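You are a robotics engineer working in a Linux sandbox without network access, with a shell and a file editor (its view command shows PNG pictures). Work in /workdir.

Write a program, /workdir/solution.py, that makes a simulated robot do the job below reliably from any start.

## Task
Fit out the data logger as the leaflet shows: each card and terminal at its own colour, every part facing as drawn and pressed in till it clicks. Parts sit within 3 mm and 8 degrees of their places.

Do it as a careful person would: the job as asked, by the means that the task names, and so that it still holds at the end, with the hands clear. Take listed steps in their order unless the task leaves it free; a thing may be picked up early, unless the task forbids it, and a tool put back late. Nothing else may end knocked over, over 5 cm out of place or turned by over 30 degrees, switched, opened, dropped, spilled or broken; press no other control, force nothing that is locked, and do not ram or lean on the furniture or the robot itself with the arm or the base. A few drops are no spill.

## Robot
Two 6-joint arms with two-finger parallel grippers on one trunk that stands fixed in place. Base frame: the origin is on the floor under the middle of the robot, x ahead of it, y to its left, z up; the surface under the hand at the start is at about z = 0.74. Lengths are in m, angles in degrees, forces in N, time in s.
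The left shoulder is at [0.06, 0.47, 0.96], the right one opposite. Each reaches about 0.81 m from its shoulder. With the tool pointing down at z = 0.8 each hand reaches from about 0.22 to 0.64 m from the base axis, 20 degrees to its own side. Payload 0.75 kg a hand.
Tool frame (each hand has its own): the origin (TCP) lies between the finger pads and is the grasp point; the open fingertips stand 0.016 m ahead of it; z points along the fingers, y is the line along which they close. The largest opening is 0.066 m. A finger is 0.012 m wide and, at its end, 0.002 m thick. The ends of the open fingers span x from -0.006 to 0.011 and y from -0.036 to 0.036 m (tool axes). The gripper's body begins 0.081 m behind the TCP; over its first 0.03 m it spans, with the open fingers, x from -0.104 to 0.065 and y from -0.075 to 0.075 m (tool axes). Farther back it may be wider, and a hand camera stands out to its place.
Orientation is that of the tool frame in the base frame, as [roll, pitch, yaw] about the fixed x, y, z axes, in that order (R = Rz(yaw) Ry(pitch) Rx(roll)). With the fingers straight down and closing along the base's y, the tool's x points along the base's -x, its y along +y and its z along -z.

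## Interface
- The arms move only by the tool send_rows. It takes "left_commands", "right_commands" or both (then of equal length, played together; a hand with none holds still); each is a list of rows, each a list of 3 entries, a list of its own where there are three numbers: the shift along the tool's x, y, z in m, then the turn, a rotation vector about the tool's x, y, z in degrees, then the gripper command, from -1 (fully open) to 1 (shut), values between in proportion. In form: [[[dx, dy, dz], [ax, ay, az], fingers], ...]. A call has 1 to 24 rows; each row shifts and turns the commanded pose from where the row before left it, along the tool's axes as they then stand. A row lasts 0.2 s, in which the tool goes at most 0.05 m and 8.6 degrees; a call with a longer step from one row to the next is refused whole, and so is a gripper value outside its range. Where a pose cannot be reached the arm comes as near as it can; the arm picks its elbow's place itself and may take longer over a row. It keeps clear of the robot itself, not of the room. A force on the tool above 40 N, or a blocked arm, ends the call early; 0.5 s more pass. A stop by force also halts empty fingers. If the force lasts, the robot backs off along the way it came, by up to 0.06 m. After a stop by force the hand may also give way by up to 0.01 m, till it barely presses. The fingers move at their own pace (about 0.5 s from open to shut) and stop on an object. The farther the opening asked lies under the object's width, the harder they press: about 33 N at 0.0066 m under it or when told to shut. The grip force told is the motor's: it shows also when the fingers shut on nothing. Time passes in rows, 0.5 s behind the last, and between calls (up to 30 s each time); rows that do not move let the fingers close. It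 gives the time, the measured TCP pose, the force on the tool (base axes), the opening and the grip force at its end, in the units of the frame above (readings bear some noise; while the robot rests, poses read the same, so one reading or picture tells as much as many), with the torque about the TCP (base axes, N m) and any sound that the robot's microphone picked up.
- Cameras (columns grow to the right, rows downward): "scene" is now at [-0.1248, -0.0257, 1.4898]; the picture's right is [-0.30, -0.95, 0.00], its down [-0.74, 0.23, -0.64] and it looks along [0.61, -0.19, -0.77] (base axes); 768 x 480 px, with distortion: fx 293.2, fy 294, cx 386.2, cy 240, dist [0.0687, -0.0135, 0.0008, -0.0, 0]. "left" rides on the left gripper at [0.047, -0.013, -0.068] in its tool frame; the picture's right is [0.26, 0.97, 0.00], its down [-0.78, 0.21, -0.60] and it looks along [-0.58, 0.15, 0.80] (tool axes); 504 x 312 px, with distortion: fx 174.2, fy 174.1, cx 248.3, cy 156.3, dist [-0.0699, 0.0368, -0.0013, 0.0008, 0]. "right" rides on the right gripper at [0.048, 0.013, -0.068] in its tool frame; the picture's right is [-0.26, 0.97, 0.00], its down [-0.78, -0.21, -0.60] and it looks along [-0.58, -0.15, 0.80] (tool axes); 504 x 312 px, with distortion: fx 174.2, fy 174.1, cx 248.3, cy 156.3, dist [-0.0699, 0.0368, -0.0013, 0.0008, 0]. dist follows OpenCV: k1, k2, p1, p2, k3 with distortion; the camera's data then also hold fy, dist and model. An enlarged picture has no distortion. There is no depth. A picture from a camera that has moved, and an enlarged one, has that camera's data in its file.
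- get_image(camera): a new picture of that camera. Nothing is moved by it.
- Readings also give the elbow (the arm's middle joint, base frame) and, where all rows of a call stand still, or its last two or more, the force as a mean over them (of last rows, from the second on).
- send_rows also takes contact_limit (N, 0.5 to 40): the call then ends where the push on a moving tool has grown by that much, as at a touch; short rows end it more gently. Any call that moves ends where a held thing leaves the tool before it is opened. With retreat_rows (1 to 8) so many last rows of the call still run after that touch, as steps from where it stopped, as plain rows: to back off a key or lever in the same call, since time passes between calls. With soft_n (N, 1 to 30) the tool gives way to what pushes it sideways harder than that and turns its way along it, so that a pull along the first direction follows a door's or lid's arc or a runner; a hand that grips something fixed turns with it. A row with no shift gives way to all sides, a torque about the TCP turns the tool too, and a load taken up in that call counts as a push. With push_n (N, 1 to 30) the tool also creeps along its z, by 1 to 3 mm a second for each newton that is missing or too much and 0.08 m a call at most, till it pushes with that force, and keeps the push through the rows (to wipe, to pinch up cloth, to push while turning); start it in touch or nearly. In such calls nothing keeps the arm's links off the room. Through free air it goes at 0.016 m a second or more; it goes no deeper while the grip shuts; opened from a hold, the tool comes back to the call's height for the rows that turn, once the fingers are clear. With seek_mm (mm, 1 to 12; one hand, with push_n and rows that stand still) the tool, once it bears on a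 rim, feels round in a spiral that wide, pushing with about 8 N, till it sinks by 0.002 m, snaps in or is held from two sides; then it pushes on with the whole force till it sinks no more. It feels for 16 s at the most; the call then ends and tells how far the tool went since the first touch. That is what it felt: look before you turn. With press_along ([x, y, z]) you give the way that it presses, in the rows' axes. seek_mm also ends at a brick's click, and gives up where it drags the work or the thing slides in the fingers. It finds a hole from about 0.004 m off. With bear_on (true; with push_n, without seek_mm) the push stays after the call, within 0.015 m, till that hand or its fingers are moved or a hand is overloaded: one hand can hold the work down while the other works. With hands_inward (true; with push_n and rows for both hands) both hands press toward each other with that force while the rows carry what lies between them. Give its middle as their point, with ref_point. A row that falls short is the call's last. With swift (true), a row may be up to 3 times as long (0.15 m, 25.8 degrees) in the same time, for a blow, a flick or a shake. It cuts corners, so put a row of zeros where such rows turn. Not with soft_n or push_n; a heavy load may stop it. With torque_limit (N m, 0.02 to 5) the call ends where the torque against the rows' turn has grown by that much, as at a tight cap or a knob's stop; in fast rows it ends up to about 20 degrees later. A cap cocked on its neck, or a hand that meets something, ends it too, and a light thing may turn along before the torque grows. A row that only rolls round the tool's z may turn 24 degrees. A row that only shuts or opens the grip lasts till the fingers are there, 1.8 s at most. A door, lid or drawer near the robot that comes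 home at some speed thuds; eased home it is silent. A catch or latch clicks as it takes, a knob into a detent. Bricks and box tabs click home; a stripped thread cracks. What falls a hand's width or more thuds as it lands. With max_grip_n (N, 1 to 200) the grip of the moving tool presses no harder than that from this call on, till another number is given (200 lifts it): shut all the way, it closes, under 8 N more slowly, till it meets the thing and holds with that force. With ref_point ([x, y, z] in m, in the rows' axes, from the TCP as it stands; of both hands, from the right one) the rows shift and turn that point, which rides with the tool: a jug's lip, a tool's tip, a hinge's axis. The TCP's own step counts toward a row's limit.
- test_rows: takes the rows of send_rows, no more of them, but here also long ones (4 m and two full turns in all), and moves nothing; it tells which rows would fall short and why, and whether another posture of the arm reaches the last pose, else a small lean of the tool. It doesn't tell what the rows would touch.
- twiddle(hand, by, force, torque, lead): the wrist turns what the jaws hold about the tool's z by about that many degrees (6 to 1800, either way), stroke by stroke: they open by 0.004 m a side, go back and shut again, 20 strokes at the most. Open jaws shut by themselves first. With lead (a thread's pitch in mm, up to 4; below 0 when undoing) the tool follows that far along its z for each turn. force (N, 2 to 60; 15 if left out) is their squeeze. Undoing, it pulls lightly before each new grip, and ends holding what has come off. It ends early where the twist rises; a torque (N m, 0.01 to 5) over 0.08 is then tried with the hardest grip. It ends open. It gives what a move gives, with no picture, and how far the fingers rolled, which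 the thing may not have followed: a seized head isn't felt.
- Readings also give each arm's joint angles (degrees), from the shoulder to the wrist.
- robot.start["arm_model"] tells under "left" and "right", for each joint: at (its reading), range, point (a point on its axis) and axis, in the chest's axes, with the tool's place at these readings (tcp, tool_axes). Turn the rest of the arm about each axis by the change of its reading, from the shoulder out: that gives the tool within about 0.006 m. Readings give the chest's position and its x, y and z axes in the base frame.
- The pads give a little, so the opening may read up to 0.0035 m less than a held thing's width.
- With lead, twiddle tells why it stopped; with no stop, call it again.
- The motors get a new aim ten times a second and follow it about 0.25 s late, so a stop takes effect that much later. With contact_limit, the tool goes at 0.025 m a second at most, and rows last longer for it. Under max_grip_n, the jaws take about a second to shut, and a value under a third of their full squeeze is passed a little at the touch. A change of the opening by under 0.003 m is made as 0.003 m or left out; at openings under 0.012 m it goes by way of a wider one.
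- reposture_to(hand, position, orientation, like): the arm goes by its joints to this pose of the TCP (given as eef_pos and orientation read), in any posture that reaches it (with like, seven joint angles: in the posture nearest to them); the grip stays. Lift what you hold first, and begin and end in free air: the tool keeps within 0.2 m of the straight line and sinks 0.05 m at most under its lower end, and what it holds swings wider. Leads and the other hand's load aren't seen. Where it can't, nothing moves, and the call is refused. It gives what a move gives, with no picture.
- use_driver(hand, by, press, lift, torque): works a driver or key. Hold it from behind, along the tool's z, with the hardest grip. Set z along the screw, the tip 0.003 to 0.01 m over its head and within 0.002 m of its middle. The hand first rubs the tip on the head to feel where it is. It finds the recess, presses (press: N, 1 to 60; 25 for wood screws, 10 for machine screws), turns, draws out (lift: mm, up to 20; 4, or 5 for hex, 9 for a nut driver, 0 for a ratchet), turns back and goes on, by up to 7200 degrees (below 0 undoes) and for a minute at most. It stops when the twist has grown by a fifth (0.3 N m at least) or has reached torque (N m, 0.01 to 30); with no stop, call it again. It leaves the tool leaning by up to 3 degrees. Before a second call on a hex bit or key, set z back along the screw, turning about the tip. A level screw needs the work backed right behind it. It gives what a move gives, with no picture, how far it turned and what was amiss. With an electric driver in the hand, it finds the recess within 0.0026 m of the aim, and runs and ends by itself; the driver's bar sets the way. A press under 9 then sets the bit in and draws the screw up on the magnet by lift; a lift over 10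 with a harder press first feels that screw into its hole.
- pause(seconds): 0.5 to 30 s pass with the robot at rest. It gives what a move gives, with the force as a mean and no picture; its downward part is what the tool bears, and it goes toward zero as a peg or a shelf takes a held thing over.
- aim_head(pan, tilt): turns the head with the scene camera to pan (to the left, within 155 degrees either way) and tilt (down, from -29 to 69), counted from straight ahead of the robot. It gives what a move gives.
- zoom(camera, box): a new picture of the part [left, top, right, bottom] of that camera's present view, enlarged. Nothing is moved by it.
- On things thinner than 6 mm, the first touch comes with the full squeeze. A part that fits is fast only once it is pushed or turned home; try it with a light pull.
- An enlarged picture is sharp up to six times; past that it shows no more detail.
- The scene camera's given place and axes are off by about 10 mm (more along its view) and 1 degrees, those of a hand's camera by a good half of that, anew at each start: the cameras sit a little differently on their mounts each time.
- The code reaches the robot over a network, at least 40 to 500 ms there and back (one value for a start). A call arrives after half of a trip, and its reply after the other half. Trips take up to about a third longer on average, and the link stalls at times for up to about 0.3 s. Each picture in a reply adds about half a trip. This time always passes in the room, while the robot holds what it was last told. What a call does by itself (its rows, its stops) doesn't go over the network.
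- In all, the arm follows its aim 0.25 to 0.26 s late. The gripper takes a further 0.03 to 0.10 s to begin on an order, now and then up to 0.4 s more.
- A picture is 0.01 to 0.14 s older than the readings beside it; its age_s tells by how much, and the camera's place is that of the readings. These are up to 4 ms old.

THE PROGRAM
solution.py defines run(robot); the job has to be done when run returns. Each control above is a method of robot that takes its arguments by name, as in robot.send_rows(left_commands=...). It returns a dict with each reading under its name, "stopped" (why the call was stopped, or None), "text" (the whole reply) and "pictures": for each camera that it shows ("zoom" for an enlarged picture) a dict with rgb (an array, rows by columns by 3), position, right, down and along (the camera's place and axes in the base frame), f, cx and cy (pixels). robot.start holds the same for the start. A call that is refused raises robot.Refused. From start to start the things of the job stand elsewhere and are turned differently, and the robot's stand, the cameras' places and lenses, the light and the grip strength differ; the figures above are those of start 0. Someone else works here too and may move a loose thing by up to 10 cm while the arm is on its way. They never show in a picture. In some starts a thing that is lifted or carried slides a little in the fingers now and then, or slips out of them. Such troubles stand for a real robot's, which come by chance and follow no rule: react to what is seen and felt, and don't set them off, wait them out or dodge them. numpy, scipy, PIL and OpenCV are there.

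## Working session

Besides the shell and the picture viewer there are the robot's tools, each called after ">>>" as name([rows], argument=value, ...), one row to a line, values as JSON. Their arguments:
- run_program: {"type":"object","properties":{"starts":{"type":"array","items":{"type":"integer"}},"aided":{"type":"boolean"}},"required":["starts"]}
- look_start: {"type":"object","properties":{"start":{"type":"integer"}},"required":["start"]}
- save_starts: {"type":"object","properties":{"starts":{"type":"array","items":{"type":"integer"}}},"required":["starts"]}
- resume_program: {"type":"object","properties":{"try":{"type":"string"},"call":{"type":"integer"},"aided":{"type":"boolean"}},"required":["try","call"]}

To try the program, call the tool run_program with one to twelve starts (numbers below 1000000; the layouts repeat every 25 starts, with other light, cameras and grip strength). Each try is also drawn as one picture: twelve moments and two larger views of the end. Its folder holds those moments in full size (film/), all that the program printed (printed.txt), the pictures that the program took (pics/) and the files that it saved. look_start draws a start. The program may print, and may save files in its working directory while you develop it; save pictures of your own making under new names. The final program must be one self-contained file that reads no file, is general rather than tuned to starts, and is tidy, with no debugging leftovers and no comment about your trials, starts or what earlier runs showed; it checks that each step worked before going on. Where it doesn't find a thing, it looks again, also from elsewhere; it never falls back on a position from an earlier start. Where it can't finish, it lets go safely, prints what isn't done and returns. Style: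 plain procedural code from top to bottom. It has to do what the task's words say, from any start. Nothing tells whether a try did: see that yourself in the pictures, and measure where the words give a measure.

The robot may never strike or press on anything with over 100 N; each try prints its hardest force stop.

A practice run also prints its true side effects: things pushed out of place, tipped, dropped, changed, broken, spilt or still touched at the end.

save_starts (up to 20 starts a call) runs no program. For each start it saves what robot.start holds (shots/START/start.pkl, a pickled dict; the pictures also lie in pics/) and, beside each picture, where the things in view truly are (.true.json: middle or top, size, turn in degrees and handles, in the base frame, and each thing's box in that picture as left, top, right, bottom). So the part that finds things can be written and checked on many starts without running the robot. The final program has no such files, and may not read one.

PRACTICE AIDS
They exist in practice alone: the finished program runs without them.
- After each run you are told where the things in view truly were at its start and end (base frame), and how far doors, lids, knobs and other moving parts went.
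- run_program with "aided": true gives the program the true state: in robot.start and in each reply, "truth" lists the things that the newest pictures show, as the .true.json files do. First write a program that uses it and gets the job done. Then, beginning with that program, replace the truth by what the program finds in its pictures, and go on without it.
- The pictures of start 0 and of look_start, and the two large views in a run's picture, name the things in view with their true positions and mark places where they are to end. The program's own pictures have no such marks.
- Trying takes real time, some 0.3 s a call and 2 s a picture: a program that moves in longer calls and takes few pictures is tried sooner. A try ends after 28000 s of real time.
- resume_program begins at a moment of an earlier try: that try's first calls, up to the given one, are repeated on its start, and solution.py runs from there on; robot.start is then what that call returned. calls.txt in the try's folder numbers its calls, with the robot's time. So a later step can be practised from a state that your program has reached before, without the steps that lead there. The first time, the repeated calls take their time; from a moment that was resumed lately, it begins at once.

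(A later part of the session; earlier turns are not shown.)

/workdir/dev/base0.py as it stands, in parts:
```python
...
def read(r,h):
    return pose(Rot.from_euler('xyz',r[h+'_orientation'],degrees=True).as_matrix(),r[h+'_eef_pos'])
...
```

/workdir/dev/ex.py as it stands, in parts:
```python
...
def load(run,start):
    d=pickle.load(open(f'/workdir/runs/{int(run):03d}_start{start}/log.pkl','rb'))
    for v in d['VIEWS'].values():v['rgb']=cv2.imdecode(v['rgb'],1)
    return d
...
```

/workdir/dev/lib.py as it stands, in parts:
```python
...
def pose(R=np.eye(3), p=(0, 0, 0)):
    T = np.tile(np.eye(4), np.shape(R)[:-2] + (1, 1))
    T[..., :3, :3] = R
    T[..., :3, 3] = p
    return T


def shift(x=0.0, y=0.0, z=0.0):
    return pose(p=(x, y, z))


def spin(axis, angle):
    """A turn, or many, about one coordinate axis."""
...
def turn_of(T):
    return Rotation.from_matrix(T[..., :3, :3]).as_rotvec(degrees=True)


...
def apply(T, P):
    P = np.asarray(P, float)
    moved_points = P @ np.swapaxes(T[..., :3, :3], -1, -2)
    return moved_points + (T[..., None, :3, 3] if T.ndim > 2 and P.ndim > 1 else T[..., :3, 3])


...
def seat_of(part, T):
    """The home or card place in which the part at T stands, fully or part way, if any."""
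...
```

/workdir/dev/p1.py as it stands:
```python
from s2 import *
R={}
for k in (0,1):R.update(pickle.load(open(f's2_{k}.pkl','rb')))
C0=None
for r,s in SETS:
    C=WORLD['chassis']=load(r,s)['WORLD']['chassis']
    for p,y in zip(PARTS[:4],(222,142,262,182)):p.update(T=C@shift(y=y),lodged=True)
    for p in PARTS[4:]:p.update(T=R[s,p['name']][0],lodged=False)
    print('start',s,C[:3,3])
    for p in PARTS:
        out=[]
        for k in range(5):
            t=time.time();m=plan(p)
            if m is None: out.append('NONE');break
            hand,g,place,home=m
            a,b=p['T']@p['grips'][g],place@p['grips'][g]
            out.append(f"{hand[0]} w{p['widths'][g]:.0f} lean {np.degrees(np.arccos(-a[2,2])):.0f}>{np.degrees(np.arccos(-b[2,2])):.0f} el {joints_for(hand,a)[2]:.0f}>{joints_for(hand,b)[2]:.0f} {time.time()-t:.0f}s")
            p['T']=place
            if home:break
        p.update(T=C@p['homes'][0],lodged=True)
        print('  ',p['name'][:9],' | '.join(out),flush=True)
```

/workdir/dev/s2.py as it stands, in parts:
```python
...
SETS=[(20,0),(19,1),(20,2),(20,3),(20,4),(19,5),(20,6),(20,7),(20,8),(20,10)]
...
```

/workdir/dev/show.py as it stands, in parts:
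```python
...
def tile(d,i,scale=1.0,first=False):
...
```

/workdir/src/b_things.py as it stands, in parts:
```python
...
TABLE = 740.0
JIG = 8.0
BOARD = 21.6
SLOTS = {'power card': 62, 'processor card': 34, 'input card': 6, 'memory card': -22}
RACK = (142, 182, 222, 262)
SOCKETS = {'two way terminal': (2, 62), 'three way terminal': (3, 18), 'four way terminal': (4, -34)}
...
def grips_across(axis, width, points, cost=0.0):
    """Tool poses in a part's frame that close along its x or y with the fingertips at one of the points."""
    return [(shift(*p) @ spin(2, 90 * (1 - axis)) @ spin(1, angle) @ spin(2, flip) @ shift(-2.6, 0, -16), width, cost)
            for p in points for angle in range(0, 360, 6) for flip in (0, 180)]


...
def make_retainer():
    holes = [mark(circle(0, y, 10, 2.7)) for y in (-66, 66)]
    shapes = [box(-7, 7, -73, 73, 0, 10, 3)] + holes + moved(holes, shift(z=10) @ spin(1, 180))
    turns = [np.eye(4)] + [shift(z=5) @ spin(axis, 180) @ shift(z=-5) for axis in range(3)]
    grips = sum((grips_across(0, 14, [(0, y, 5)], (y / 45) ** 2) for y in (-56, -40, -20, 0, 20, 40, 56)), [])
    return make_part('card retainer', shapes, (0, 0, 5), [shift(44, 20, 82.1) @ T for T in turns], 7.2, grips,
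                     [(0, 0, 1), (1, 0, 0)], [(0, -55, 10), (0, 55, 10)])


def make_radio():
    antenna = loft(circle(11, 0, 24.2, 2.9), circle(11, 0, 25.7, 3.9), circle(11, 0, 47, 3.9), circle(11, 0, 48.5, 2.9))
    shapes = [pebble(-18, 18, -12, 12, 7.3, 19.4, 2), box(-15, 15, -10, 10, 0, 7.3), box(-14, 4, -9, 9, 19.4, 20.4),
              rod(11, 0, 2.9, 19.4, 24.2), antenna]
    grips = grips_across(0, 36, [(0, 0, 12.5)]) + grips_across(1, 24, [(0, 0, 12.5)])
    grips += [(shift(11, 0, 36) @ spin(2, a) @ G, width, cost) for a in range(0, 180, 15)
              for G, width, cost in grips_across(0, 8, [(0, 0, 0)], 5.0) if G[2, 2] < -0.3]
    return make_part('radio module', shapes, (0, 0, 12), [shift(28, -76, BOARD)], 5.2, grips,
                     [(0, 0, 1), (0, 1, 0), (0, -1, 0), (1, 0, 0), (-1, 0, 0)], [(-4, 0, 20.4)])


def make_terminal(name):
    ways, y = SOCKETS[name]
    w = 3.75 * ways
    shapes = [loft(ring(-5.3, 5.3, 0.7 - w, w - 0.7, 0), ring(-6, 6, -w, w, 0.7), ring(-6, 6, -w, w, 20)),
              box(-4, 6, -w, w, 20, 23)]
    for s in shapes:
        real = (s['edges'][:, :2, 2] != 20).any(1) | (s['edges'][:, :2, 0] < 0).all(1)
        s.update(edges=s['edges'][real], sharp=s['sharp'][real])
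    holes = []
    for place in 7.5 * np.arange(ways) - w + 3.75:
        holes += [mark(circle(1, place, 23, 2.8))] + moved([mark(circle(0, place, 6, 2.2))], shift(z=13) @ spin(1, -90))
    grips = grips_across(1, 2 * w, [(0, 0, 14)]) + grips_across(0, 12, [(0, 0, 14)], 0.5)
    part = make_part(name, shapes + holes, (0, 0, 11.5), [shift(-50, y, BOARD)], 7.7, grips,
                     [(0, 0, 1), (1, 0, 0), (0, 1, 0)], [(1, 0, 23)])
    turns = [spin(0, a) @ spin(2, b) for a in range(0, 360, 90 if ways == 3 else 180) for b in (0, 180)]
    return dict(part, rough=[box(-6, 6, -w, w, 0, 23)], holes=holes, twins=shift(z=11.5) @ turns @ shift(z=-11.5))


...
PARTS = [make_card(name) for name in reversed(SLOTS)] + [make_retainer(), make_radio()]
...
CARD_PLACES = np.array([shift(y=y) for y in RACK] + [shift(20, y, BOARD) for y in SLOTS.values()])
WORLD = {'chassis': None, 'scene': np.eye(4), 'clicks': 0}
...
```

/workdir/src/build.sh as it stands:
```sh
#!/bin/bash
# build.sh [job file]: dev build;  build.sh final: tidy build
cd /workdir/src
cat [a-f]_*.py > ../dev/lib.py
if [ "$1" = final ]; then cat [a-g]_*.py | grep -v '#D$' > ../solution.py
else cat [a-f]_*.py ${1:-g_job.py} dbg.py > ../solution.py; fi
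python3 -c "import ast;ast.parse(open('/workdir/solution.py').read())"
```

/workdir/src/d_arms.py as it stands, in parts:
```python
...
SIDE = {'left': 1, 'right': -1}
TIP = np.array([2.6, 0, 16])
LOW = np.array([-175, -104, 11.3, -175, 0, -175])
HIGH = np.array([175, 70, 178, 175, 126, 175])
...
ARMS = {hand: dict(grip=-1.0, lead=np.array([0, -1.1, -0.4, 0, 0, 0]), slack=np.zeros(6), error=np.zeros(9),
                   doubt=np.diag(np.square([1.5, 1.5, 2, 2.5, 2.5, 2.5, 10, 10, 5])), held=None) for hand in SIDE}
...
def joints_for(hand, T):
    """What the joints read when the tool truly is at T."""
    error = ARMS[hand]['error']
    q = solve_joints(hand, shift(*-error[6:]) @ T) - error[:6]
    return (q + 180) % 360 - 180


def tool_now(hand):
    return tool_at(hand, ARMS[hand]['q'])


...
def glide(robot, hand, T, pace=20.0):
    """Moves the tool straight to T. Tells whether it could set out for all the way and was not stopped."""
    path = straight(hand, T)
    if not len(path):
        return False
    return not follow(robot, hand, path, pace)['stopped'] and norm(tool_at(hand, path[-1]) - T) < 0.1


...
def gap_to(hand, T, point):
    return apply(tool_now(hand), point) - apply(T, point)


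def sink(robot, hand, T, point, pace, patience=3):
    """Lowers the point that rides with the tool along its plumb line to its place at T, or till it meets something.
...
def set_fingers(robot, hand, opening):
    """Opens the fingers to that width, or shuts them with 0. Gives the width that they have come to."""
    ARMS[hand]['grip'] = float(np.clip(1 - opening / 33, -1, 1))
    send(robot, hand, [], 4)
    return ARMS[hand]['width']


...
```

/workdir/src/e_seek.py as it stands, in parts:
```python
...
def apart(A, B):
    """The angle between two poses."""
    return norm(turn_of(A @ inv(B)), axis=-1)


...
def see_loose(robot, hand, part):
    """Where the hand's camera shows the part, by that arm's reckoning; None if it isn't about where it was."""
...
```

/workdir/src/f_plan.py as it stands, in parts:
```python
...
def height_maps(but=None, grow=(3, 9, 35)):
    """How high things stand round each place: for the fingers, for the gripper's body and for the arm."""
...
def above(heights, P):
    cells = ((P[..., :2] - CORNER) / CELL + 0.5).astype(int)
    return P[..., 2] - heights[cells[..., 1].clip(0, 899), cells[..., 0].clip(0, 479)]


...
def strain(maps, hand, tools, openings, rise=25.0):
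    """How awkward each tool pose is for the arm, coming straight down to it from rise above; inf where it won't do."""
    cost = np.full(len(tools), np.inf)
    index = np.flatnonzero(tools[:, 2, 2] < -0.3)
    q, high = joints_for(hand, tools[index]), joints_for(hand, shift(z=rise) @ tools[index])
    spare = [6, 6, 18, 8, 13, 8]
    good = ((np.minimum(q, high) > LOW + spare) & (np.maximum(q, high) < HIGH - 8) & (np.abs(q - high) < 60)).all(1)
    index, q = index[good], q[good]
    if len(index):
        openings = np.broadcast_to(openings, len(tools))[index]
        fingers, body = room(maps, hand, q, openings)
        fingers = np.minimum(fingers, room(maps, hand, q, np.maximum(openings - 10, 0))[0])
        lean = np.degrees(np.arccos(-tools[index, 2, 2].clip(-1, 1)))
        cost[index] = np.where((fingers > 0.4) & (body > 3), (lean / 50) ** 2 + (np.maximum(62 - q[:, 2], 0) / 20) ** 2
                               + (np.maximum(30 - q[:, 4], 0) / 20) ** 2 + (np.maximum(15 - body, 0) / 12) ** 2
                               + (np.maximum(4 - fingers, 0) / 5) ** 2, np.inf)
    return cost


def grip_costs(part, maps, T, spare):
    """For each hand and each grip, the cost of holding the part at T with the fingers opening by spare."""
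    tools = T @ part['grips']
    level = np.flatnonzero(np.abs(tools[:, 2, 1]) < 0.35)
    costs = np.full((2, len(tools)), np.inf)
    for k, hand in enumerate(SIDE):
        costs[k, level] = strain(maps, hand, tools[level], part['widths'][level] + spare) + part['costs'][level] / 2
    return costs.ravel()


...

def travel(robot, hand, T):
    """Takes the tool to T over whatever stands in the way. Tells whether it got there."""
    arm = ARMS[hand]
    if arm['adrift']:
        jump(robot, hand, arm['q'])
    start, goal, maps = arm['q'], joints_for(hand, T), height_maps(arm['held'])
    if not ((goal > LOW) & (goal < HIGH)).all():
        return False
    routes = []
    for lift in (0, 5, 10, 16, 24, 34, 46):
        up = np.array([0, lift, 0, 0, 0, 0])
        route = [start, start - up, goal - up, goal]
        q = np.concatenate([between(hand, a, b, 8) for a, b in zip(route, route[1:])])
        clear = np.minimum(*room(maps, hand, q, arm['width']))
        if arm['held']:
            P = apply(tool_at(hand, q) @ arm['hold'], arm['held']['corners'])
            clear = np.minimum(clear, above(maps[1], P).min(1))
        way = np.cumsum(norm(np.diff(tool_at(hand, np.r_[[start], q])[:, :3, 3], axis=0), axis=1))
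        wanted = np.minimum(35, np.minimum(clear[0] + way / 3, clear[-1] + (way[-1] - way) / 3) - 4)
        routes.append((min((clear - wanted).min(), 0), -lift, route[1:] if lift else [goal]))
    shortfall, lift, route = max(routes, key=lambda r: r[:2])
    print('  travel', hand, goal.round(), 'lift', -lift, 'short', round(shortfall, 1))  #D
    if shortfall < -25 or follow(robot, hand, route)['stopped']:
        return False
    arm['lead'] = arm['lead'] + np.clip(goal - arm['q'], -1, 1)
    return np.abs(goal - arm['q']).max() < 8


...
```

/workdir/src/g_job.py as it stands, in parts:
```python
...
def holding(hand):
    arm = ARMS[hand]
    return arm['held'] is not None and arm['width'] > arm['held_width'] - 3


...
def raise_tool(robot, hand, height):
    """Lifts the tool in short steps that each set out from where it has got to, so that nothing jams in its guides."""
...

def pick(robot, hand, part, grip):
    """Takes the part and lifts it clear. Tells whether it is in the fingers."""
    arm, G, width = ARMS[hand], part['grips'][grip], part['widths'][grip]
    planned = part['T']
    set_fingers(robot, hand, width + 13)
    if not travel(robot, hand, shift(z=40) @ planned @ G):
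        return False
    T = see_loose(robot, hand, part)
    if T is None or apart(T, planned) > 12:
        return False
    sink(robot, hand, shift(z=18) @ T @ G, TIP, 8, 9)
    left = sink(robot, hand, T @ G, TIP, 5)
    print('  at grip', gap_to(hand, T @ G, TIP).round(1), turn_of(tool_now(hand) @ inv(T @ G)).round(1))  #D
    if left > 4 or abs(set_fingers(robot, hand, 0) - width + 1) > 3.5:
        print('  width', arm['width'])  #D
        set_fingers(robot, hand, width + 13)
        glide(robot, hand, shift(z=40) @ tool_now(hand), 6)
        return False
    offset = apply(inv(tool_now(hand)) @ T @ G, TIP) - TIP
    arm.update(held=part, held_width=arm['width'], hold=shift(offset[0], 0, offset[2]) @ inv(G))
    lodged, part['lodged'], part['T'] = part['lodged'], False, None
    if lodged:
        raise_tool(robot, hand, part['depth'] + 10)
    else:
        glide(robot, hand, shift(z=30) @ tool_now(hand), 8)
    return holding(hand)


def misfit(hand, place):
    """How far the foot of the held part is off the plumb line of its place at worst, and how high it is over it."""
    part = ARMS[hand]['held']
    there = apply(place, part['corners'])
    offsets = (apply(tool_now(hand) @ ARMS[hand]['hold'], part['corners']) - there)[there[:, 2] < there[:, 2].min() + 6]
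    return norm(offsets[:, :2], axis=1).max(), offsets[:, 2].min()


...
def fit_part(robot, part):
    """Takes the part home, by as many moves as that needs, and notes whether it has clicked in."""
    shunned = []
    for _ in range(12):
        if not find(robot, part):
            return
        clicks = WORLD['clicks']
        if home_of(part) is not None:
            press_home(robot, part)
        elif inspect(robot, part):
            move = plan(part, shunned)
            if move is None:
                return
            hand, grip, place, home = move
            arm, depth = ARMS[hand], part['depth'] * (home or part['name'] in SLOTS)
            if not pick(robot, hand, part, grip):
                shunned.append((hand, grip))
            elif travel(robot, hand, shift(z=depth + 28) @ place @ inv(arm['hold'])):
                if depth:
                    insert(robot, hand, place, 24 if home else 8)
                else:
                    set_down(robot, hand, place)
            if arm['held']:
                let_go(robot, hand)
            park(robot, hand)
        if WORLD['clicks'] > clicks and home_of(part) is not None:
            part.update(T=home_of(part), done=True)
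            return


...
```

```bash
cd /workdir/src; python3 - <<'E'
import pickle
s=pickle.load(open('/workdir/shots/0/start.pkl','rb'))
print([ (j['range']) for j in s['arm_model']['left']['joints']] if 'joints' in s['arm_model']['left'] else s['arm_model']['left'])
E
cat > /tmp/p.py <<'E'
s=open('/workdir/src/b_things.py').read()
s=s.replace('''    """Tool poses in a part's frame that close along its x or y with the fingertips at one of the points."""
    return [(shift(*p) @ spin(2, 90 * (1 - axis)) @ spin(1, angle) @ spin(2, flip) @ shift(-2.6, 0, -16), width, cost)
''','''    """Tool poses in a part's frame that close along one of its axes with the fingertips at one of the points."""
    across = (spin(2, 90), np.eye(4), spin(0, 90))[axis]
    return [(shift(*p) @ across @ spin(1, angle) @ spin(2, flip) @ shift(*-TIP), width, cost)
''').replace("BOARD = 21.6\n","BOARD = 21.6\nTIP = np.array([2.6, 0, 16])  # the middle of the fingertips in the tool's frame\n")
s=s.replace("for y in (-56, -40, -20, 0, 20, 40, 56))","for y in (-66, -54, -40, -20, 0, 20, 40, 54, 66))")
s=s.replace("""    grips = grips_across(0, 36, [(0, 0, 12.5)]) + grips_across(1, 24, [(0, 0, 12.5)])
""","""    grips = grips_across(0, 36, [(0, 0, 12.5)]) + grips_across(1, 24, [(0, 0, 12.5)])
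    grips += grips_across(2, 20.4, [(-6, 0, 10.2)], 1.0)
""")
s=s.replace("""grips_across(0, 12, [(0, 0, 14)], 0.5)
""","""grips_across(0, 12, [(0, 0, 14)], 0.5)
    grips += grips_across(2, 23, [(0.5, 0, 11.5)], 0.5)
""")
open('/workdir/src/b_things.py','w').write(s)
s=open('/workdir/src/d_arms.py').read()
s=s.replace("TIP = np.array([2.6, 0, 16])\n","")
open('/workdir/src/d_arms.py','w').write(s)
s=open('/workdir/src/f_plan.py').read()
s=s.replace("""    spare = [6, 6, 18, 8, 13, 8]
    good = ((np.minimum(q, high) > LOW + spare) & (np.maximum(q, high) < HIGH - 8) & (np.abs(q - high) < 60)).all(1)
""","""    good = (np.minimum(q, high) > LOW + [6, 6, 18, 8, 13, 8]) & (np.maximum(q, high) < HIGH - [8, 3, 8, 8, 8, 8])
    good = (good & (np.abs(q - high) < 60)).all(1)
""")
a=s.index("def grip_costs");b=s.index("def travel")
s=s[:a]+'''def skewed(tools, angle):
    """The tool poses turned about the plumb lines through their fingertips."""
    tips = pose(np.broadcast_to(np.eye(3), tools[..., :3, :3].shape), apply(tools, TIP))
    return tips @ spin(2, angle) @ inv(tips) @ tools


def grip_costs(part, maps, T, spare, skew=0):
    """For each hand and each grip, the cost of holding the part at T with the fingers opening by spare."""
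    level = np.flatnonzero(np.abs(part['grips'][:, :3, 1] @ T[2, :3]) < 0.4)
    tools = skewed(T @ part['grips'][level], skew)
    costs = np.full((2, len(part['grips'])), np.inf)
    for k, hand in enumerate(SIDE):
        costs[k, level] = strain(maps, hand, tools, np.minimum(part['widths'][level] + spare, 66))
    return (costs + part['costs'] / 2).ravel()


def resting_places(part, maps):
    """Poses in which the part may be set down on the way, and what each adds to the cost."""
    places, is_card = [], part['name'] in SLOTS
    if is_card:
        taken = [other['T'][:3, 3] for other in PARTS if other['name'] in SLOTS and other['T'] is not None]
        places = [(T, 0) for T in WORLD['chassis'] @ CARD_PLACES if (norm(T[:3, 3] - taken, axis=1) > 20).all()]
    for x, y in ((320, 0), (330, 60), (330, -60), (340, -150), (340, -250), (340, 150)):
        for rest in part['rests'][:1 if part['name'] == 'card retainer' else 3]:
            for T in shift(x, y, TABLE) @ spin(2, np.arange(0, 360, 30)) @ rest:
                P = apply(T, part['corners'])
                if (P[:, 2] - above(maps[2], P) < TABLE + 1).all():
                    places.append((T, 8 * is_card))
    return places


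def plan(part, shunned=()):
    """The first move of the best way home for the part: hand, grip, its skew, where to, and whether that is home.

    A skewed grip reaches farther, since the closing fingers turn the part, but it is too unsure to go home with."""
    maps = height_maps(part)
    places = [WORLD['chassis'] @ T for T in part['homes']]
    homes = len(places)
    skews = [0] if part['lodged'] else [0, -15, 15, -28, 28] + [-42, 42] * (part['name'] == 'card retainer')
    start = np.array([grip_costs(part, maps, part['T'], 12 + abs(skew) / 2, skew) + abs(skew) / 7 for skew in skews])
    for hand, grip in shunned:
        alike = np.abs(part['grips'] - part['grips'][grip])[:, :3, :3].max((1, 2)) < 0.3
        start[:, list(SIDE).index(hand) * len(alike) + np.flatnonzero(alike)] += 2
    onward = 1.5 * np.array([grip_costs(part, maps, T, 6) for T in places])
    if (start[0] + onward).min() > 7:
        stops = resting_places(part, maps)
        places += [T for T, _ in stops]
        costs = np.array([grip_costs(part, maps, T, 12) + extra / 2 for T, extra in stops]).reshape(-1, start.shape[1])
        left = np.full(len(costs), np.inf)
        for _ in range(3):
            left = 5 + (costs + np.r_[onward, costs + left[:, None]].min(0)).min(1)
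        onward = np.r_[onward, costs + left[:, None]]
    total = onward + np.r_[[start[0]] * homes, np.tile(start.min(0), (len(places) - homes, 1))]
    place, choice = np.unravel_index(total.argmin(), total.shape)
    skew = skews[start[:, choice].argmin()] if place >= homes else 0
    print('  plan', part['name'], total.min().round(1), start[:, choice].min().round(1), skew, 'home' if place < homes else places[place][:3, 3].round())  #D
    if np.isinf(total.min()):
        return None
    side, grip = divmod(choice, len(part['grips']))
    return list(SIDE)[side], grip, skew, places[place], place < homes


'''+s[b:]
open('/workdir/src/f_plan.py','w').write(s)
E
python3 /tmp/p.py; ./build.sh; cd ../dev; python3 - <<'E'
s=open('p1.py').read()
s=s.replace("hand,g,place,home=m","hand,g,sk,place,home=m").replace("a,b=p['T']@p['grips'][g],","a,b=skewed(p['T']@p['grips'][g],sk),").replace("w{p['widths'][g]:.0f} lean","w{p['widths'][g]:.0f} sk{sk} sh {joints_for(hand,a)[1]:.0f}>{joints_for(hand,b)[1]:.0f} lean")
s=s.replace("for r,s in SETS:","for r,s in [x for x in SETS if x[1] in eval(sys.argv[1])]:").replace("    for p,y in zip","    ARMS['left']['error'][6:]=ARMS['right']['error'][6:]=C[:3,3]-[543,{0:-45,3:-45,5:-45,8:-45,7:-95}.get(s,5),748]\n    for p,y in zip")
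s=s.replace("p['T']=place","p['T']=place;p['lodged']=seat_of(p,place) is not None")
open('p1.py','w').write(s)
E
timeout 570 python3 p1.py "[1,3,5,7,8]" | grep -v "  plan"
```

```text
{'at': [-32.59, 4.52, 0.0, 104.64, -0.08, 72.51, -32.48], 'range': [[-175.0, 175.0], [-104.0, 70.0], [0.0, 0.0], [2.0, 178.0], [-175.0, 175.0], [-105.0, 126.0], [-175.0, 175.0]], 'point': [[0.06, 0.47, -0.048], [0.06, 0.47, 0.0], [0.06, 0.47, 0.0], [0.1299, 0.5147, 0.2944], [0.2891, 0.6165, 0.2287], [0.3687, 0.6674, 0.1959], [0.366, 0.6658, 0.0912]], 'axis': [[0.0, 0.0, -1.0], [-0.5387, 0.8425, 0.0], [0.0, 0.0, 0.0], [-0.5387, 0.8425, 0.0], [-0.7959, -0.5088, 0.3282], [-0.5383, 0.8428, 0.0013], [0.0252, 0.0146, 0.9996]], 'slides': [False, False, False, False, False, False, False], 'tcp': [0.3637, 0.6645, -0.0037], 'tool_axes': [[-0.9997, -0.0022, 0.0245], [-0.0026, 0.9999, -0.0145], [-0.0245, -0.0146, -0.9996]]}
start 1 [546.29   0.42 748.  ]
   memory ca l w14 sk0 sh 33>64 lean 54>54 el 112>42 0s
   input car l w14 sk0 sh 37>57 lean 42>42 el 94>50 0s
   processor l w14 sk0 sh 26>52 lean 36>36 el 111>56 0s
   power car l w14 sk0 sh 35>52 lean 24>24 el 89>52 0s
   card reta r w14 sk-28 sh 66>48 lean 36>36 el 43>84 0s | l w14 sk0 sh 33>59 lean 42>42 el 123>44 0s
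   radio mod r w8 sk0 sh 64>57 lean 23>72 el 43>73 2s
   two way t r w15 sk0 sh 33>48 lean 42>48 el 119>87 1s | l w15 sk0 sh 43>53 lean 12>12 el 83>57 0s
   three way r w22 sk0 sh 45>48 lean 42>48 el 91>87 1s | l w22 sk0 sh 46>56 lean 24>24 el 80>54 0s
   four way  r w30 sk0 sh 58>47 lean 36>54 el 59>96 1s | r w30 sk0 sh 53>54 lean 24>24 el 65>57 0s
start 3 [544.34 -46.79 748.  ]
   memory ca l w14 sk0 sh 37>62 lean 54>54 el 103>46 0s | r w14 sk0 sh 59>48 lean 42>42 el 46>67 0s
   input car l w32 sk0 sh 49>67 lean 54>54 el 76>35 0s
   processor l w14 sk0 sh 31>61 lean 48>48 el 110>45 0s
   power car l w14 sk0 sh 38>54 lean 48>48 el 95>58 0s
   card reta r w14 sk0 sh 51>27 lean 6>6 el 65>116 0s | r w14 sk0 sh 53>59 lean 42>42 el 77>43 0s
   radio mod NONE
   two way t r w15 sk0 sh 41>37 lean 42>48 el 98>116 1s | l w15 sk0 sh 47>55 lean 30>30 el 81>58 0s
   three way r w22 sk0 sh 33>53 lean 42>48 el 118>76 1s | r w22 sk0 sh 47>55 lean 24>24 el 78>56 0s
   four way  r w30 sk-15 sh 26>53 lean 42>48 el 142>76 1s | r w30 sk0 sh 44>51 lean 12>12 el 81>61 0s
start 5 [542.08 -35.51 748.  ]
   memory ca l w14 sk0 sh 37>62 lean 54>54 el 103>46 0s | r w14 sk0 sh 58>48 lean 42>42 el 47>68 0s
   input car l w32 sk0 sh 49>67 lean 54>54 el 77>36 0s
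   processor l w14 sk0 sh 31>61 lean 48>48 el 110>45 0s
   power car l w14 sk0 sh 38>54 lean 48>48 el 95>58 0s
   card reta r w14 sk-42 sh 66>56 lean 40>36 el 45>66 0s | r w14 sk0 sh 43>60 lean 42>42 el 99>43 0s
   radio mod r w36 sk0 sh 59>62 lean 24>66 el 52>64 0s
   two way t r w23 sk0 sh 33>57 lean 45>36 el 125>63 1s | l w12 sk0 sh 52>52 lean 54>36 el 85>65 0s
   three way r w22 sk0 sh 39>52 lean 42>48 el 105>80 1s | r w22 sk0 sh 46>54 lean 24>24 el 81>56 0s
   four way  r w30 sk0 sh 51>52 lean 42>48 el 80>80 1s | r w30 sk0 sh 42>51 lean 12>12 el 84>61 0s
start 7 [536.57 -90.73 748.  ]
   memory ca l w14 sk0 sh 40>66 lean 54>54 el 96>37 0s | r w14 sk0 sh 55>42 lean 36>36 el 49>76 0s
   input car l w14 sk0 sh 50>66 lean 54>54 el 76>37 0s | r w14 sk0 sh 56>45 lean 30>30 el 46>66 0s
   processor l w14 sk0 sh 37>66 lean 54>54 el 104>37 0s | r w14 sk0 sh 56>50 lean 30>30 el 46>57 0s
   power car l w14 sk0 sh 46>66 lean 60>60 el 88>42 0s
   card reta r w14 sk0 sh 58>56 lean 36>36 el 59>47 0s
   radio mod r w36 sk0 sh 43>52 lean 54>36 el 102>66 0s
   two way t r w23 sk-15 sh 27>57 lean 42>48 el 138>69 1s | l w12 sk0 sh 55>59 lean 48>42 el 74>56 0s
   three way r w22 sk0 sh 34>50 lean 48>42 el 125>79 1s | r w22 sk0 sh 44>51 lean 12>12 el 81>60 0s
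   four way  r w30 sk0 sh 22>38 lean 7>18 el 124>95 1s | r w30 sk0 sh 50>49 lean 42>48 el 82>86 1s | r w30 sk0 sh 51>50 lean 0>0 el 66>61 0s
start 8 [550.89 -33.05 748.  ]
   memory ca l w14 sk0 sh 37>62 lean 54>54 el 103>45 0s | r w14 sk0 sh 58>48 lean 42>42 el 47>68 0s
   input car l w32 sk0 sh 48>66 lean 54>54 el 77>36 0s
   processor l w14 sk0 sh 31>61 lean 48>48 el 110>45 0s
   power car l w14 sk0 sh 38>55 lean 42>42 el 92>53 0s
   card reta r w14 sk0 sh 56>42 lean 13>12 el 57>86 0s | r w14 sk0 sh 38>61 lean 48>48 el 116>42 0s
   radio mod r w36 sk0 sh 54>57 lean 42>48 el 72>62 0s
   two way t r w23 sk0 sh 36>52 lean 42>48 el 113>81 1s | l w12 sk0 sh 59>52 lean 54>36 el 69>65 0s
   three way r w22 sk0 sh 35>45 lean 36>54 el 113>100 1s | r w22 sk0 sh 50>54 lean 24>24 el 72>57 0s
   four way  r w30 sk0 sh 26>38 lean 41>54 el 140>120 1s | r w30 sk0 sh 47>51 lean 12>12 el 74>61 0s
```

```bash
cd /workdir/src; cat > /tmp/p.py <<'E'
s=open('/workdir/src/f_plan.py').read()
a=s.index("        cost[index] = np.where");b=s.index("    return cost\n")
s=s[:a]+'''        excess = np.array([lean / 50, (lean - 52) / 7, (q[:, 1] - 60) / 6, (62 - q[:, 2]) / 20, (30 - q[:, 4]) / 20,
                           (15 - body) / 12, (4 - fingers) / 5])
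        cost[index] = np.where((fingers > 0.4) & (body > 3), (excess.clip(0) ** 2).sum(0), np.inf)
'''+s[b:]
open('/workdir/src/f_plan.py','w').write(s)
s=open('/workdir/src/g_job.py').read()
a=s.index("def pick");b=s.index("def misfit")
s=s[:a]+'''def pick(robot, hand, part, grip, skew):
    """Takes the part and lifts it clear. Tells whether it is in the fingers."""
    arm, G, width = ARMS[hand], part['grips'][grip], part['widths'][grip]
    planned, opening = part['T'], width + 13 + abs(skew) / 2
    set_fingers(robot, hand, opening)
    if not travel(robot, hand, shift(z=40) @ skewed(planned @ G, skew)):
        return False
    T = see_loose(robot, hand, part)
    if T is None or apart(T, planned) > 12:
        return False
    tool = skewed(T @ G, skew)
    sink(robot, hand, shift(z=18) @ tool, TIP, 8, 9)
    left = sink(robot, hand, tool, TIP, 5)
    print('  at grip', gap_to(hand, tool, TIP).round(1), turn_of(tool_now(hand) @ inv(tool)).round(1))  #D
    if left > 4 or not -4 < set_fingers(robot, hand, 0) - width < 2 + abs(skew) / 5:
        print('  width', arm['width'])  #D
        set_fingers(robot, hand, opening)
        glide(robot, hand, shift(z=40) @ tool_now(hand), 6)
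        return False
    offset = apply(inv(tool_now(hand)) @ tool, TIP) - TIP
    arm.update(held=part, held_width=min(arm['width'], width), hold=shift(offset[0], 0, offset[2]) @ inv(G))
    if part['lodged']:
        raise_tool(robot, hand, part['depth'] + 10)
    else:
        glide(robot, hand, shift(z=30) @ tool_now(hand), 8)
    part.update(T=None, lodged=False)
    return holding(hand)


'''+s[b:]
s=s.replace("hand, grip, place, home = move","hand, grip, skew, place, home = move").replace("pick(robot, hand, part, grip):\n                shunned","pick(robot, hand, part, grip, skew):\n                shunned")
open('/workdir/src/g_job.py','w').write(s)
E
python3 /tmp/p.py; ./build.sh
```

```text
(no output)
```

>>> run_program(starts=[0])

```text
start 0: the program ran to its end; ended at 1961 s after 1082 calls; force stops 2, the hardest at 41 N; side effects: none; picture: runs/021_start0/film.png
truly, at the start (base frame, m): power card middle [0.543, 0.137, 0.785], turned -90.0 degrees; processor card middle [0.543, 0.217, 0.785], turned -90.0 degrees; input card middle [0.543, 0.097, 0.785], turned -90.0 degrees; memory card middle [0.543, 0.177, 0.785], turned -90.0 degrees; card retainer middle [0.563, -0.31, 0.753], turned -121.0 degrees; radio module middle [0.524, -0.189, 0.76], turned 52.0 degrees; two way terminal middle [0.266, -0.13, 0.746], turned -87.0 degrees; three way terminal middle [0.428, -0.148, 0.754], turned 142.0 degrees; four way terminal middle [0.443, -0.279, 0.754], turned 50.0 degrees; red work t-shirt middle [0.527, -0.512, 0.784], its own corners (two of the hem, then the upper outer ends) [[0.433, -0.52, 0.743], [0.537, -0.494, 0.742], [0.446, -0.637, 0.752], [0.459, -0.453, 0.741]], the middle of its top edge [0.636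, -0.544, 0.744], 12% lying open; logger chassis middle [0.543, -0.045, 0.793], turned -90.0 degrees; logger assembly jig middle [0.535, -0.045, 0.755], turned -90.0 degrees; yellow bench cloth middle [0.738, 0.645, 0.764], its own corners [[0.802, 0.673, 0.742], [0.807, 0.585, 0.761], [0.679, 0.571, 0.754], [0.803, 0.756, 0.741]], 17% lying open
truly, at the end (base frame, m): power card middle [0.564, 0.018, 0.807], turned -90.0 degrees; processor card middle [0.56, -0.023, 0.815], turned -93.0 degrees; input card middle [0.563, -0.038, 0.807], turned -90.0 degrees; memory card middle [0.56, -0.011, 0.813], turned -90.0 degrees; card retainer middle [0.629, -0.032, 0.782], turned -142.0 degrees; radio module middle [0.572, -0.119, 0.795], turned -90.0 degrees; two way terminal middle [0.494, 0.019, 0.782], turned -89.0 degrees; three way terminal middle [0.494, -0.025, 0.782], turned -89.0 degrees; four way terminal middle [0.494, -0.077, 0.782], turned -90.0 degrees; red work t-shirt middle [0.527, -0.512, 0.784], its own corners (two of the hem, then the upper outer ends) [[0.433, -0.52, 0.743], [0.537, -0.494, 0.742], [0.446, -0.637, 0.752], [0.459, -0.453, 0.741]], the middle of its top edge [0.636, -0.544, 0.744], 12% lying open
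                                                                                                                                                                                                                                                                                                                                                                                                                                                                                                                                                                                                                                                                                                                                                                                                                                                                                                                                                                                                                                                                                                                                                                                                                                                                                                                                                                                                                                                                                                                                                                                                                                                                                                                                                                                                                                                                                                                                                                                                                                                                                                                                                                                                                                                                                                                                                                                                                                                                                                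                                                                                                  .
```

```bash
cd /workdir; wc -l runs/021_start0/printed.txt; grep -v "travel\|raise" runs/021_start0/printed.txt | cut -c1-150 | head -190
```

```text
575 runs/021_start0/printed.txt
  mount left [-3.9  5.7 10.8 -0.2  0.   0.2] 0.93
  mount right [-0.9  8.4 -9.2 -0.1  0.  -0. ] 0.93
   [0]   [1]  chassis [542.1 -55.5 750. ] [-0.4  0.2 -0.6] 0.67
  scores memory card []
   [2]   [3]  scores memory card [0.62]
  found memory card 0.62 [542.3 169.7 795.8] [-0. -0. -0.] True inf
  scores two way terminal []
   [4]   [5]   [6]   [7]   [8]   [9]   [10]   [11]  scores two way terminal [0.75 0.64 0.6  0.51]
    twins [ 6.1  0.5  0.  -8. ]
  found two way terminal 0.75 [ 266.2 -135.3  746.1] [  2. -90.   2.] False 5.6
  scores power card []
   [12]   [13]  scores power card [0.67]
  found power card 0.67 [541.4 129.6 796.3] [ 0.  0. -1.] True inf
  scores three way terminal []
   [14]   [15]   [16]   [17]   [18]   [19]   [20]   [21]  scores three way terminal [0.74 0.78 0.51 0.79]
    twins [  0.  -10.5   0.  -10.5   0.  -10.5  -9.3 -19. ]
  found three way terminal 0.79 [ 427.7 -154.6  754.1] [ 40. -83.  40.] False 0.0
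  scores input card []
   [22]   [23]  scores input card [0.61]
  found input card 0.61 [541.3  90.  796.3] [ 1. -0.  0.] True inf
  scores radio module []
   [24]   [25]   [26]   [27]   [28]   [29]   [30]   [31]  scores radio module [0.71 0.48 0.41 0.38]
  found radio module 0.71 [ 531.4 -187.2  760. ] [ -40. -102.  102.] False inf
  scores processor card []
   [32]   [33]  scores processor card [0.72]
  found processor card 0.72 [542.6 209.7 796.2] [-0. -0. -1.] True inf
  scores card retainer []
   [34]   [35]   [36]   [37]   [38]   [39]   [40]   [41]   [42]   [43]   [44]   [45]  scores card retainer [0.76 0.57 0.52 0.46 0.54 0.4 ]
  found card retainer 0.76 [ 561.4 -317.9  753.1] [ -0.  -0. 149.] False inf
  scores four way terminal []
   [46]   [47]   [48]   [49]   [50]   [51]   [52]   [53]   [54]   [55]  scores four way terminal [0.65 0.47 0.36 0.52 0.38]
    twins [  0.  -13.5  -7.8 -22.1]
  found four way terminal 0.65 [ 441.1 -285.4  754.7] [101. -37. 105.] False 7.8
   [56]  bearings left [-11.9  -7.3   3.1  -0.3  -2.2  -1.9] 0.59 prior [15.9 18.8 21.7  3.5  2.6  3. ]
   [57]  bearings right [ 3.9  7.8 -0.5 -3.  -1.   1.7] 0.6 prior [15.9 18.8 21.7  3.5  2.6  3. ]
== memory card
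   [58]   [59]  scores memory card [0.62]
  found memory card 0.62 [542.4 169.7 795.6] [-0.  0. -0.] True inf
  plan memory card 10.7 1.2 0 [564. -19. 770.]
   [60]  bearings left [-0.7 -0.  -0.7 -0.1  0.4 -0.1] 0.61 prior [3.5 3.6 4.3 0.9 0.9 1. ]
   [61]  seen [-1.1  0.1  2.   0.4  0.5  0. ] [0.78]
  at grip [-0.7  1.5 -3.2] [0.4 0.5 0.1]
   [62]  bearings left [-0.8  0.7 -0.9  0.1  0.2  0. ] 0.62 prior [4.2 2.7 4.  0.7 0.8 0.7]
   [63]  held [ 1.  -0.1  0.6 -0.6  1.3 -0.4] 0.8
  misfit 3.4 22.8 [-1.  -1.2 -0.3]
   [64]  bearings left [-0.2  0.4 -0.  -0.1  0.  -0. ] 0.59 prior [0.8 0.9 1.1 0.3 0.3 0.2]
   [65]  held [ 0.1 -0.  -0.3 -0.1 -0.4 -0.1] 0.73
  misfit 3.0 -0.4 [ 0.3  0.6 -0.1]
   [66]  bearings left [ 0.4 -0.1  0.   0.  -0.   0. ] 0.59 prior [0.6 0.6 0.7 0.3 0.3 0.2]
   [67]  held [ 0.  -0.2 -0.4  0.2 -0.8  0.6] 0.73
  misfit 1.8 -1.8 [ 0.7  1.4 -0.3]
  stop: stopped in row 6 (left hand): it sank and bears again, or is held from two sides; the commanded pose is now the measured one [-2.1  2.7  0.4]
   [68]  bearings left [-0.  -0.3  0.1 -0.   0.  -0. ] 0.56 prior [0.8 0.9 1.2 0.3 0.3 0.3]
   [69]  held [ 0.4 -0.3 -0.2  1.2  2.8  0.5] 0.68
  pushed 1.0 18.4 [ 2.5 -3.9 -0.8] 0
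   [70]   [71]  scores memory card [0.11]
   [72]   [73]   [74]   [75]   [76]   [77]   [78]   [79]   [80]   [81]   [82]   [83]   [84]   [85]   [86]   [87]   [88]   [89]   [90]   [91]   [92]   
== input card
   [94]   [95]  scores input card [0.6]
  found input card 0.6 [541.1  89.9 796.5] [ 1. -0.  0.] True inf
  plan input card 10.0 2.6 0 home
   [96]  bearings left [ 0.1  1.7 -0.7  0.2 -0.2 -0.1] 0.6 prior [3.9 2.9 4.4 0.8 1.2 0.9]
   [97]  seen [ 0.2 -0.   0.4 -1.2  0.4 -0.4] [0.69]
  at grip [ 0.2  0.  -0.2] [ 0.1  0.2 -0.3]
   [98]  bearings left [-0.6 -0.4 -0.9 -0.   0.2  0.1] 0.55 prior [2.5 1.9 3.7 0.5 0.7 0.5]
   [99]  held [ 0.2 -0.   0.4  1.4  8.5 -0.7] 0.62
  misfit 9.7 19.4 [-8.   0.3  1.4]
   [100]  bearings left [ 0.9 -0.7  0.7  0.3  0.  -0. ] 0.52 prior [1.4 1.2 2.  0.4 0.4 0.3]
   [101]  held [ 0.1 -0.1 -0.2  1.1  0.   0.4] 0.67
  misfit 2.3 -1.4 [-1.2 -2.   0.8]
   [102]  bearings left [ 0.4 -0.7  0.1  0.   0.1 -0. ] 0.54 prior [0.9 0.9 1.1 0.3 0.3 0.3]
   [103]  held [ 0.1 -0.  -0.3  0.1 -0.1  0.2] 0.63
  misfit 2.6 -4.3 [-0.8 -1.9  0.9]
   [104]  bearings left [ 0.1 -0.3 -0.1 -0.   0.   0. ] 0.53 prior [1.3 1.1 1.9 0.4 0.4 0.3]
   [105]  held [-0.2  0.1  0.4  0.2  0.3 -0.1] 0.64
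  misfit 1.3 -0.3 [-1.5 -1.6  1.4]
  stop: stopped in row 6 (left hand): it sank and bears again, or is held from two sides; the commanded pose is now the measured one [-8.4  6.5 -1.6]
   [106]  bearings left [-0.7  0.8  0.3  0.  -0.1 -0. ] 0.52 prior [1.  0.9 1.3 0.3 0.3 0.3]
   [107]  held [ 0.2 -0.1 -0.5 -0.6 -2.   0.2] 0.7
  pushed 0.9 6.0 [-0.4 -2.  -0.2] 0
   [108]   [109]  scores input card [0.62]
  found input card 0.62 [558.6 -46.5 823.9] [ 0. -2. -1.] True inf
   [110]  bearings right [-0.8  0.3 -0.1 -0.2  0.5 -0.1] 0.59 prior [4.3 4.  5.6 1.  1.  1. ]
  heard snap
  stop: None [ 0.   0.7 22.7]
== processor card
   [111]   [112]  scores processor card [0.72]
  found processor card 0.72 [542.4 209.9 796.2] [-0. -0. -1.] True inf
  plan processor card 3.9 1.2 0 home
   [113]  bearings left [ 0.5 -0.4 -0.1 -0.3 -0.   0.2] 0.59 prior [3.3 3.6 4.2 0.9 0.7 1. ]
   [114]  seen [-0.7 -0.2  1.1  0.2  0.3  0.3] [0.79]
  at grip [ 0.1  0.  -1. ] [0.  0.3 0. ]
   [115]  bearings left [-1.3  0.1 -1.3  0.1  0.3  0. ] 0.62 prior [2.8 2.6 4.1 0.8 0.7 0.7]
   [116]  held [ 1.5 -0.2  0.6 -0.2  2.  -0.1] 0.75
  misfit 7.8 37.0 [-0.8 -3.3 -0.6]
  stop: stopped in row 3 (left hand): the force on the tool passed its limit at 40 N (the readings are from after the stop); the commanded pose is now
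   [117]  bearings left [-0.8  0.3  0.4  0.  -0.1 -0. ] 0.52 prior [1.3 1.4 1.9 0.4 0.4 0.3]
   [118]  held [ 3.4  0.1 -2.3 -1.2  2.1 -1.1] 0.75
  misfit 9.6 -10.8 [-1.9 -0.7 -0.1]
   [119]  bearings left [ 0.1  0.8  0.1 -0.  -0.  -0. ] 0.56 prior [0.7 0.8 1.1 0.3 0.3 0.2]
   [120]  held [ 0.1 -0.  -0.5 -0.   0.1 -0.4] 0.76
  misfit 7.7 0.9 [-2.2 -0.9 -1.2]
   [121]  bearings left [-0.   1.  -0.9 -0.1 -0.1 -0. ] 0.55 prior [0.8 0.8 1.1 0.3 0.3 0.2]
   [122]  held [-0.2  0.1 -0.1 -1.2 -1.  -2.2] 0.76
  misfit 7.4 0.5 [-4.5  0.2 -1.3]
   [123]  bearings left [-0.1  0.8 -0.  -0.   0.   0. ] 0.54 prior [0.7 0.8 1.  0.3 0.3 0.2]
   [124]  held [ 0.2  0.2 -0.4 -1.7 -1.  -3.8] 0.71
  misfit 6.5 -0.4 [-6.2  0.1 -1.1]
  stop: stopped in row 6 (left hand): it sank and bears again, or is held from two sides; the commanded pose is now the measured one [-0.7  0.5 -0.3]
   [125]  bearings left [-0.1 -0.4  0.2 -0.  -0.  -0.1] 0.51 prior [1.  1.1 1.6 0.3 0.3 0.3]
   [126]  held [ 1.2  0.1 -0.5  1.2  1.2  3.8] 0.74
  pushed 10.5 23.3 [ 2.2 -3.4 -2.9] 0
   [127]  bearings left [ 0.2 -0.6 -0.4 -0.1 -0.1 -0.1] 0.5 prior [1.  1.2 1.6 0.4 0.3 0.3]
   [128]  held [ 0.2 -0.3 -0.   1.6  1.3  2. ] 0.76
  misfit 27.1 -10.5 [-0.5  1.5 -1.6]
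   [129]  bearings left [-0.4  1.   0.3  0.1 -0.   0.1] 0.53 prior [0.8 0.9 1.3 0.3 0.3 0.3]
   [130]  held [-0.  -0.2 -0.2  0.7 -0.3  0.6] 0.75
  misfit 8.3 -0.3 [ 0.2  0.3 -0.7]
   [131]  bearings left [ 0.4  0.1  0.  -0.1  0.1 -0. ] 0.54 prior [0.7 0.8 1.  0.3 0.3 0.2]
   [132]  held [-0.1  0.  -0.1 -0.7 -0.3 -1.4] 0.75
  misfit 5.7 0.1 [-1.5  0.5  0.9]
   [133]  bearings left [-0.2  0.3 -0.1  0.   0.1  0. ] 0.54 prior [0.7 0.8 1.1 0.3 0.3 0.2]
   [134]  held [-0.1  0.2 -0.1 -1.4 -0.2 -2. ] 0.74
  misfit 4.9 -2.7 [-2.3 -0.1  0. ]
   [135]  bearings left [ 0.2  0.3 -0.1  0.  -0.   0. ] 0.54 prior [0.7 0.7 0.9 0.3 0.3 0.2]
   [136]  held [ 0.3  0.2 -0.1 -2.7  1.6 -2. ] 0.75
  misfit 4.8 0.2 [-3.7 -1.5 -0.8]
  stop: None [-5.5  1.6  9.1]
   [137]  bearings left [ 0.5  0.  -0.2 -0.1  0.1 -0. ] 0.52 prior [1.3 1.5 2.1 0.4 0.4 0.4]
   [138]  held [ 1.3  0.1 -1.1 -0.2 -1.2 -1.3] 0.74
  pushed 4.4 24.7 [-0.4  0.2  1.6] 0
   [139]   [140]  scores processor card [0.12]
   [141]   [142]   [143]   [144]   [145]   [146]   [147]   [148]   [149]   [150]   [151]   [152]  scores processor card [0.55 0.28 0.39 0.35 0.26 0.09
  found processor card 0.55 [669.7 -57.9 751.3] [  2. 124. 120.] False inf
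  plan processor card inf inf 0 home
== power card
   [153]   [154]  scores power card [0.67]
  found power card 0.67 [540.9 131.9 796.9] [ 0.  0. -1.] True inf
  plan power card 2.1 0.7 0 home
   [155]  bearings left [ 1.1 -2.1  1.   0.1 -0.1 -0.1] 0.54 prior [3.1 3.7 4.4 0.9 0.6 0.9]
   [156]  seen [ 0.7 -2.3  0.4  0.1 -0.2  0.2] [0.64]
  at grip [-1.   0.7 -1.9] [0.4 0.5 0.2]
   [157]  bearings left [-0.1  0.6 -0.5  0.1 -0.1  0.2] 0.57 prior [2.3 2.4 3.5 0.7 0.6 0.6]
   [158]  held [ 0.7 -0.3  0.5 -0.2  0.6 -0.2] 0.74
  misfit 1.9 25.2 [-0.6 -0.5 -0.2]
   [159]  bearings left [ 0.1 -0.1  0.2 -0.   0.  -0.1] 0.5 prior [1.  1.  1.3 0.3 0.3 0.3]
   [160]  held [-0.3  0.1  0.6  0.2 -0.9  0.3] 0.73
  misfit 2.2 -2.8 [1.1 1.4 0.3]
   [161]  bearings left [ 0.1  0.3 -0.1 -0.   0.   0. ] 0.5 prior [0.6 0.6 0.7 0.2 0.3 0.2]
   [162]  held [ 0.  -0.  -0.1 -0.1  0.  -0.1] 0.75
  misfit 1.9 -0.6 [0.9 0.9 0.4]
  stop: stopped in row 6 (left hand): it sank and bears again, or is held from two sides; the commanded pose is now the measured one [-3.8  6.   0. ]
   [163]  bearings left [ 0.1 -0.1  0.2 -0.   0.   0. ] 0.5 prior [0.9 0.9 1.2 0.3 0.3 0.3]
   [164]  held [-0.1  0.  -0.  -0.1 -1.1 -0.1] 0.76
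  pushed 16.9 14.8 [-1.5 -1.  -0. ] 0
   [165]  bearings left [ 0.   0.1  0.  -0.  -0.  -0. ] 0.55 prior [0.6 0.7 0.8 0.3 0.3 0.2]
   [166]  held [-0.1  0.1  0.3 -0.   0.  -0.1] 0.76
  misfit 21.7 -4.4 [-2.6 -2.1  0.4]
   [167]  bearings left [-0.2  0.1  0.2 -0.   0.  -0. ] 0.52 prior [0.8 0.9 1.2 0.3 0.3 0.3]
   [168]  held [-0.1  0.   0.2  0.1 -0.1  0.2] 0.74
  misfit 0.8 -1.0 [0.3 0.2 0.3]
  stop: stopped in row 6 (left hand): it sank and bears again, or is held from two sides; the commanded pose is now the measured one [-4.3  4.   2.3]
   [169]  bearings left [ 0.7 -0.8 -0.2  0.   0.2  0.1] 0.46 prior [1.1 1.3 1.7 0.4 0.3 0.3]
   [170]  held [ 0.9  0.3 -0.8  0.6  9.5  0.2] 0.66
  pushed 11.8 -4.8 [ -2.2 -12.4   2.7] 0
   [171]  bearings left [ 0.   0.1  0.   0.1 -0.   0. ] 0.48 prior [0.6 0.6 0.8 0.2 0.3 0.2]
   [172]  held [ 0.5 -0.3 -1.5 -0.2  0.1 -0.2] 0.7
  misfit 16.4 -20.8 [ -3.1 -13.4   2.1]
   [173]  bearings left [0.6 0.4 0.2 0.  0.  0.1] 0.5 prior [1.3 1.5 2.1 0.4 0.4 0.4]
   [174]  held [ 0.1 -0.1 -0.2 -0.2  0.1  0.1] 0.65
  misfit 3.1 0.5 [-1.9 -3.1 -0.8]
   [175]  bearings left [-0.2  0.3  0.1 -0.  -0.1 -0. ] 0.49 prior [0.8 0.8 1.1 0.3 0.3 0.2]
   [176]  held [ 0.2 -0.1 -0.8  0.  -0.5 -0.1] 0.72
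  misfit 2.0 0.7 [-1.3 -0.8 -0.5]
  heard snap
  stop: stopped in row 6 (left hand): it sank and bears again, or is held from two sides; the commanded pose is now the measured one [-3.5  0.9  4.3]
   [177]  bearings left [ 0.3 -0.3 -0.1 -0.   0.1 -0. ] 0.43 prior [0.8 0.8 1.1 0.3 0.3 0.2]
   [178]  held [-0.3 -0.1 -0.1  1.3 -1.8  0.8] 0.75
  pushed 0.6 1.0 [ 1.1 -0.4  0.2] 1
== card retainer
   [179]   [180]  scores card retainer [0.77]
  found card retainer 0.77 [ 561.7 -315.6  753. ] [ -0.  -0. 149.] False inf
  plan card retainer 10.7 0.0 0 [320.   0. 740.]
   [181]  seen [ 2.5 -1.1 -0.5 -0.3  0.2 -0.1] [0.87]
  at grip [-1.2 -0.4 -1.2] [-0.3  0.5  0.1]
   [182]  held [-0.  -0.   0.2 -0.   0.   0.2] 0.84
  misfit 2.8 18.8 [ 0.8 -0.3 -0.1]
   [183]  held [ 0.  0. -0.  0. -0.  0.] 0.89
  misfit 2.4 0.2 [ 0.1  0.2 -0.1]
  down (np.float64(0.8318463566447337), np.float64(-0.6685071069507558)) [-3.9 -7.5 11.1]
```

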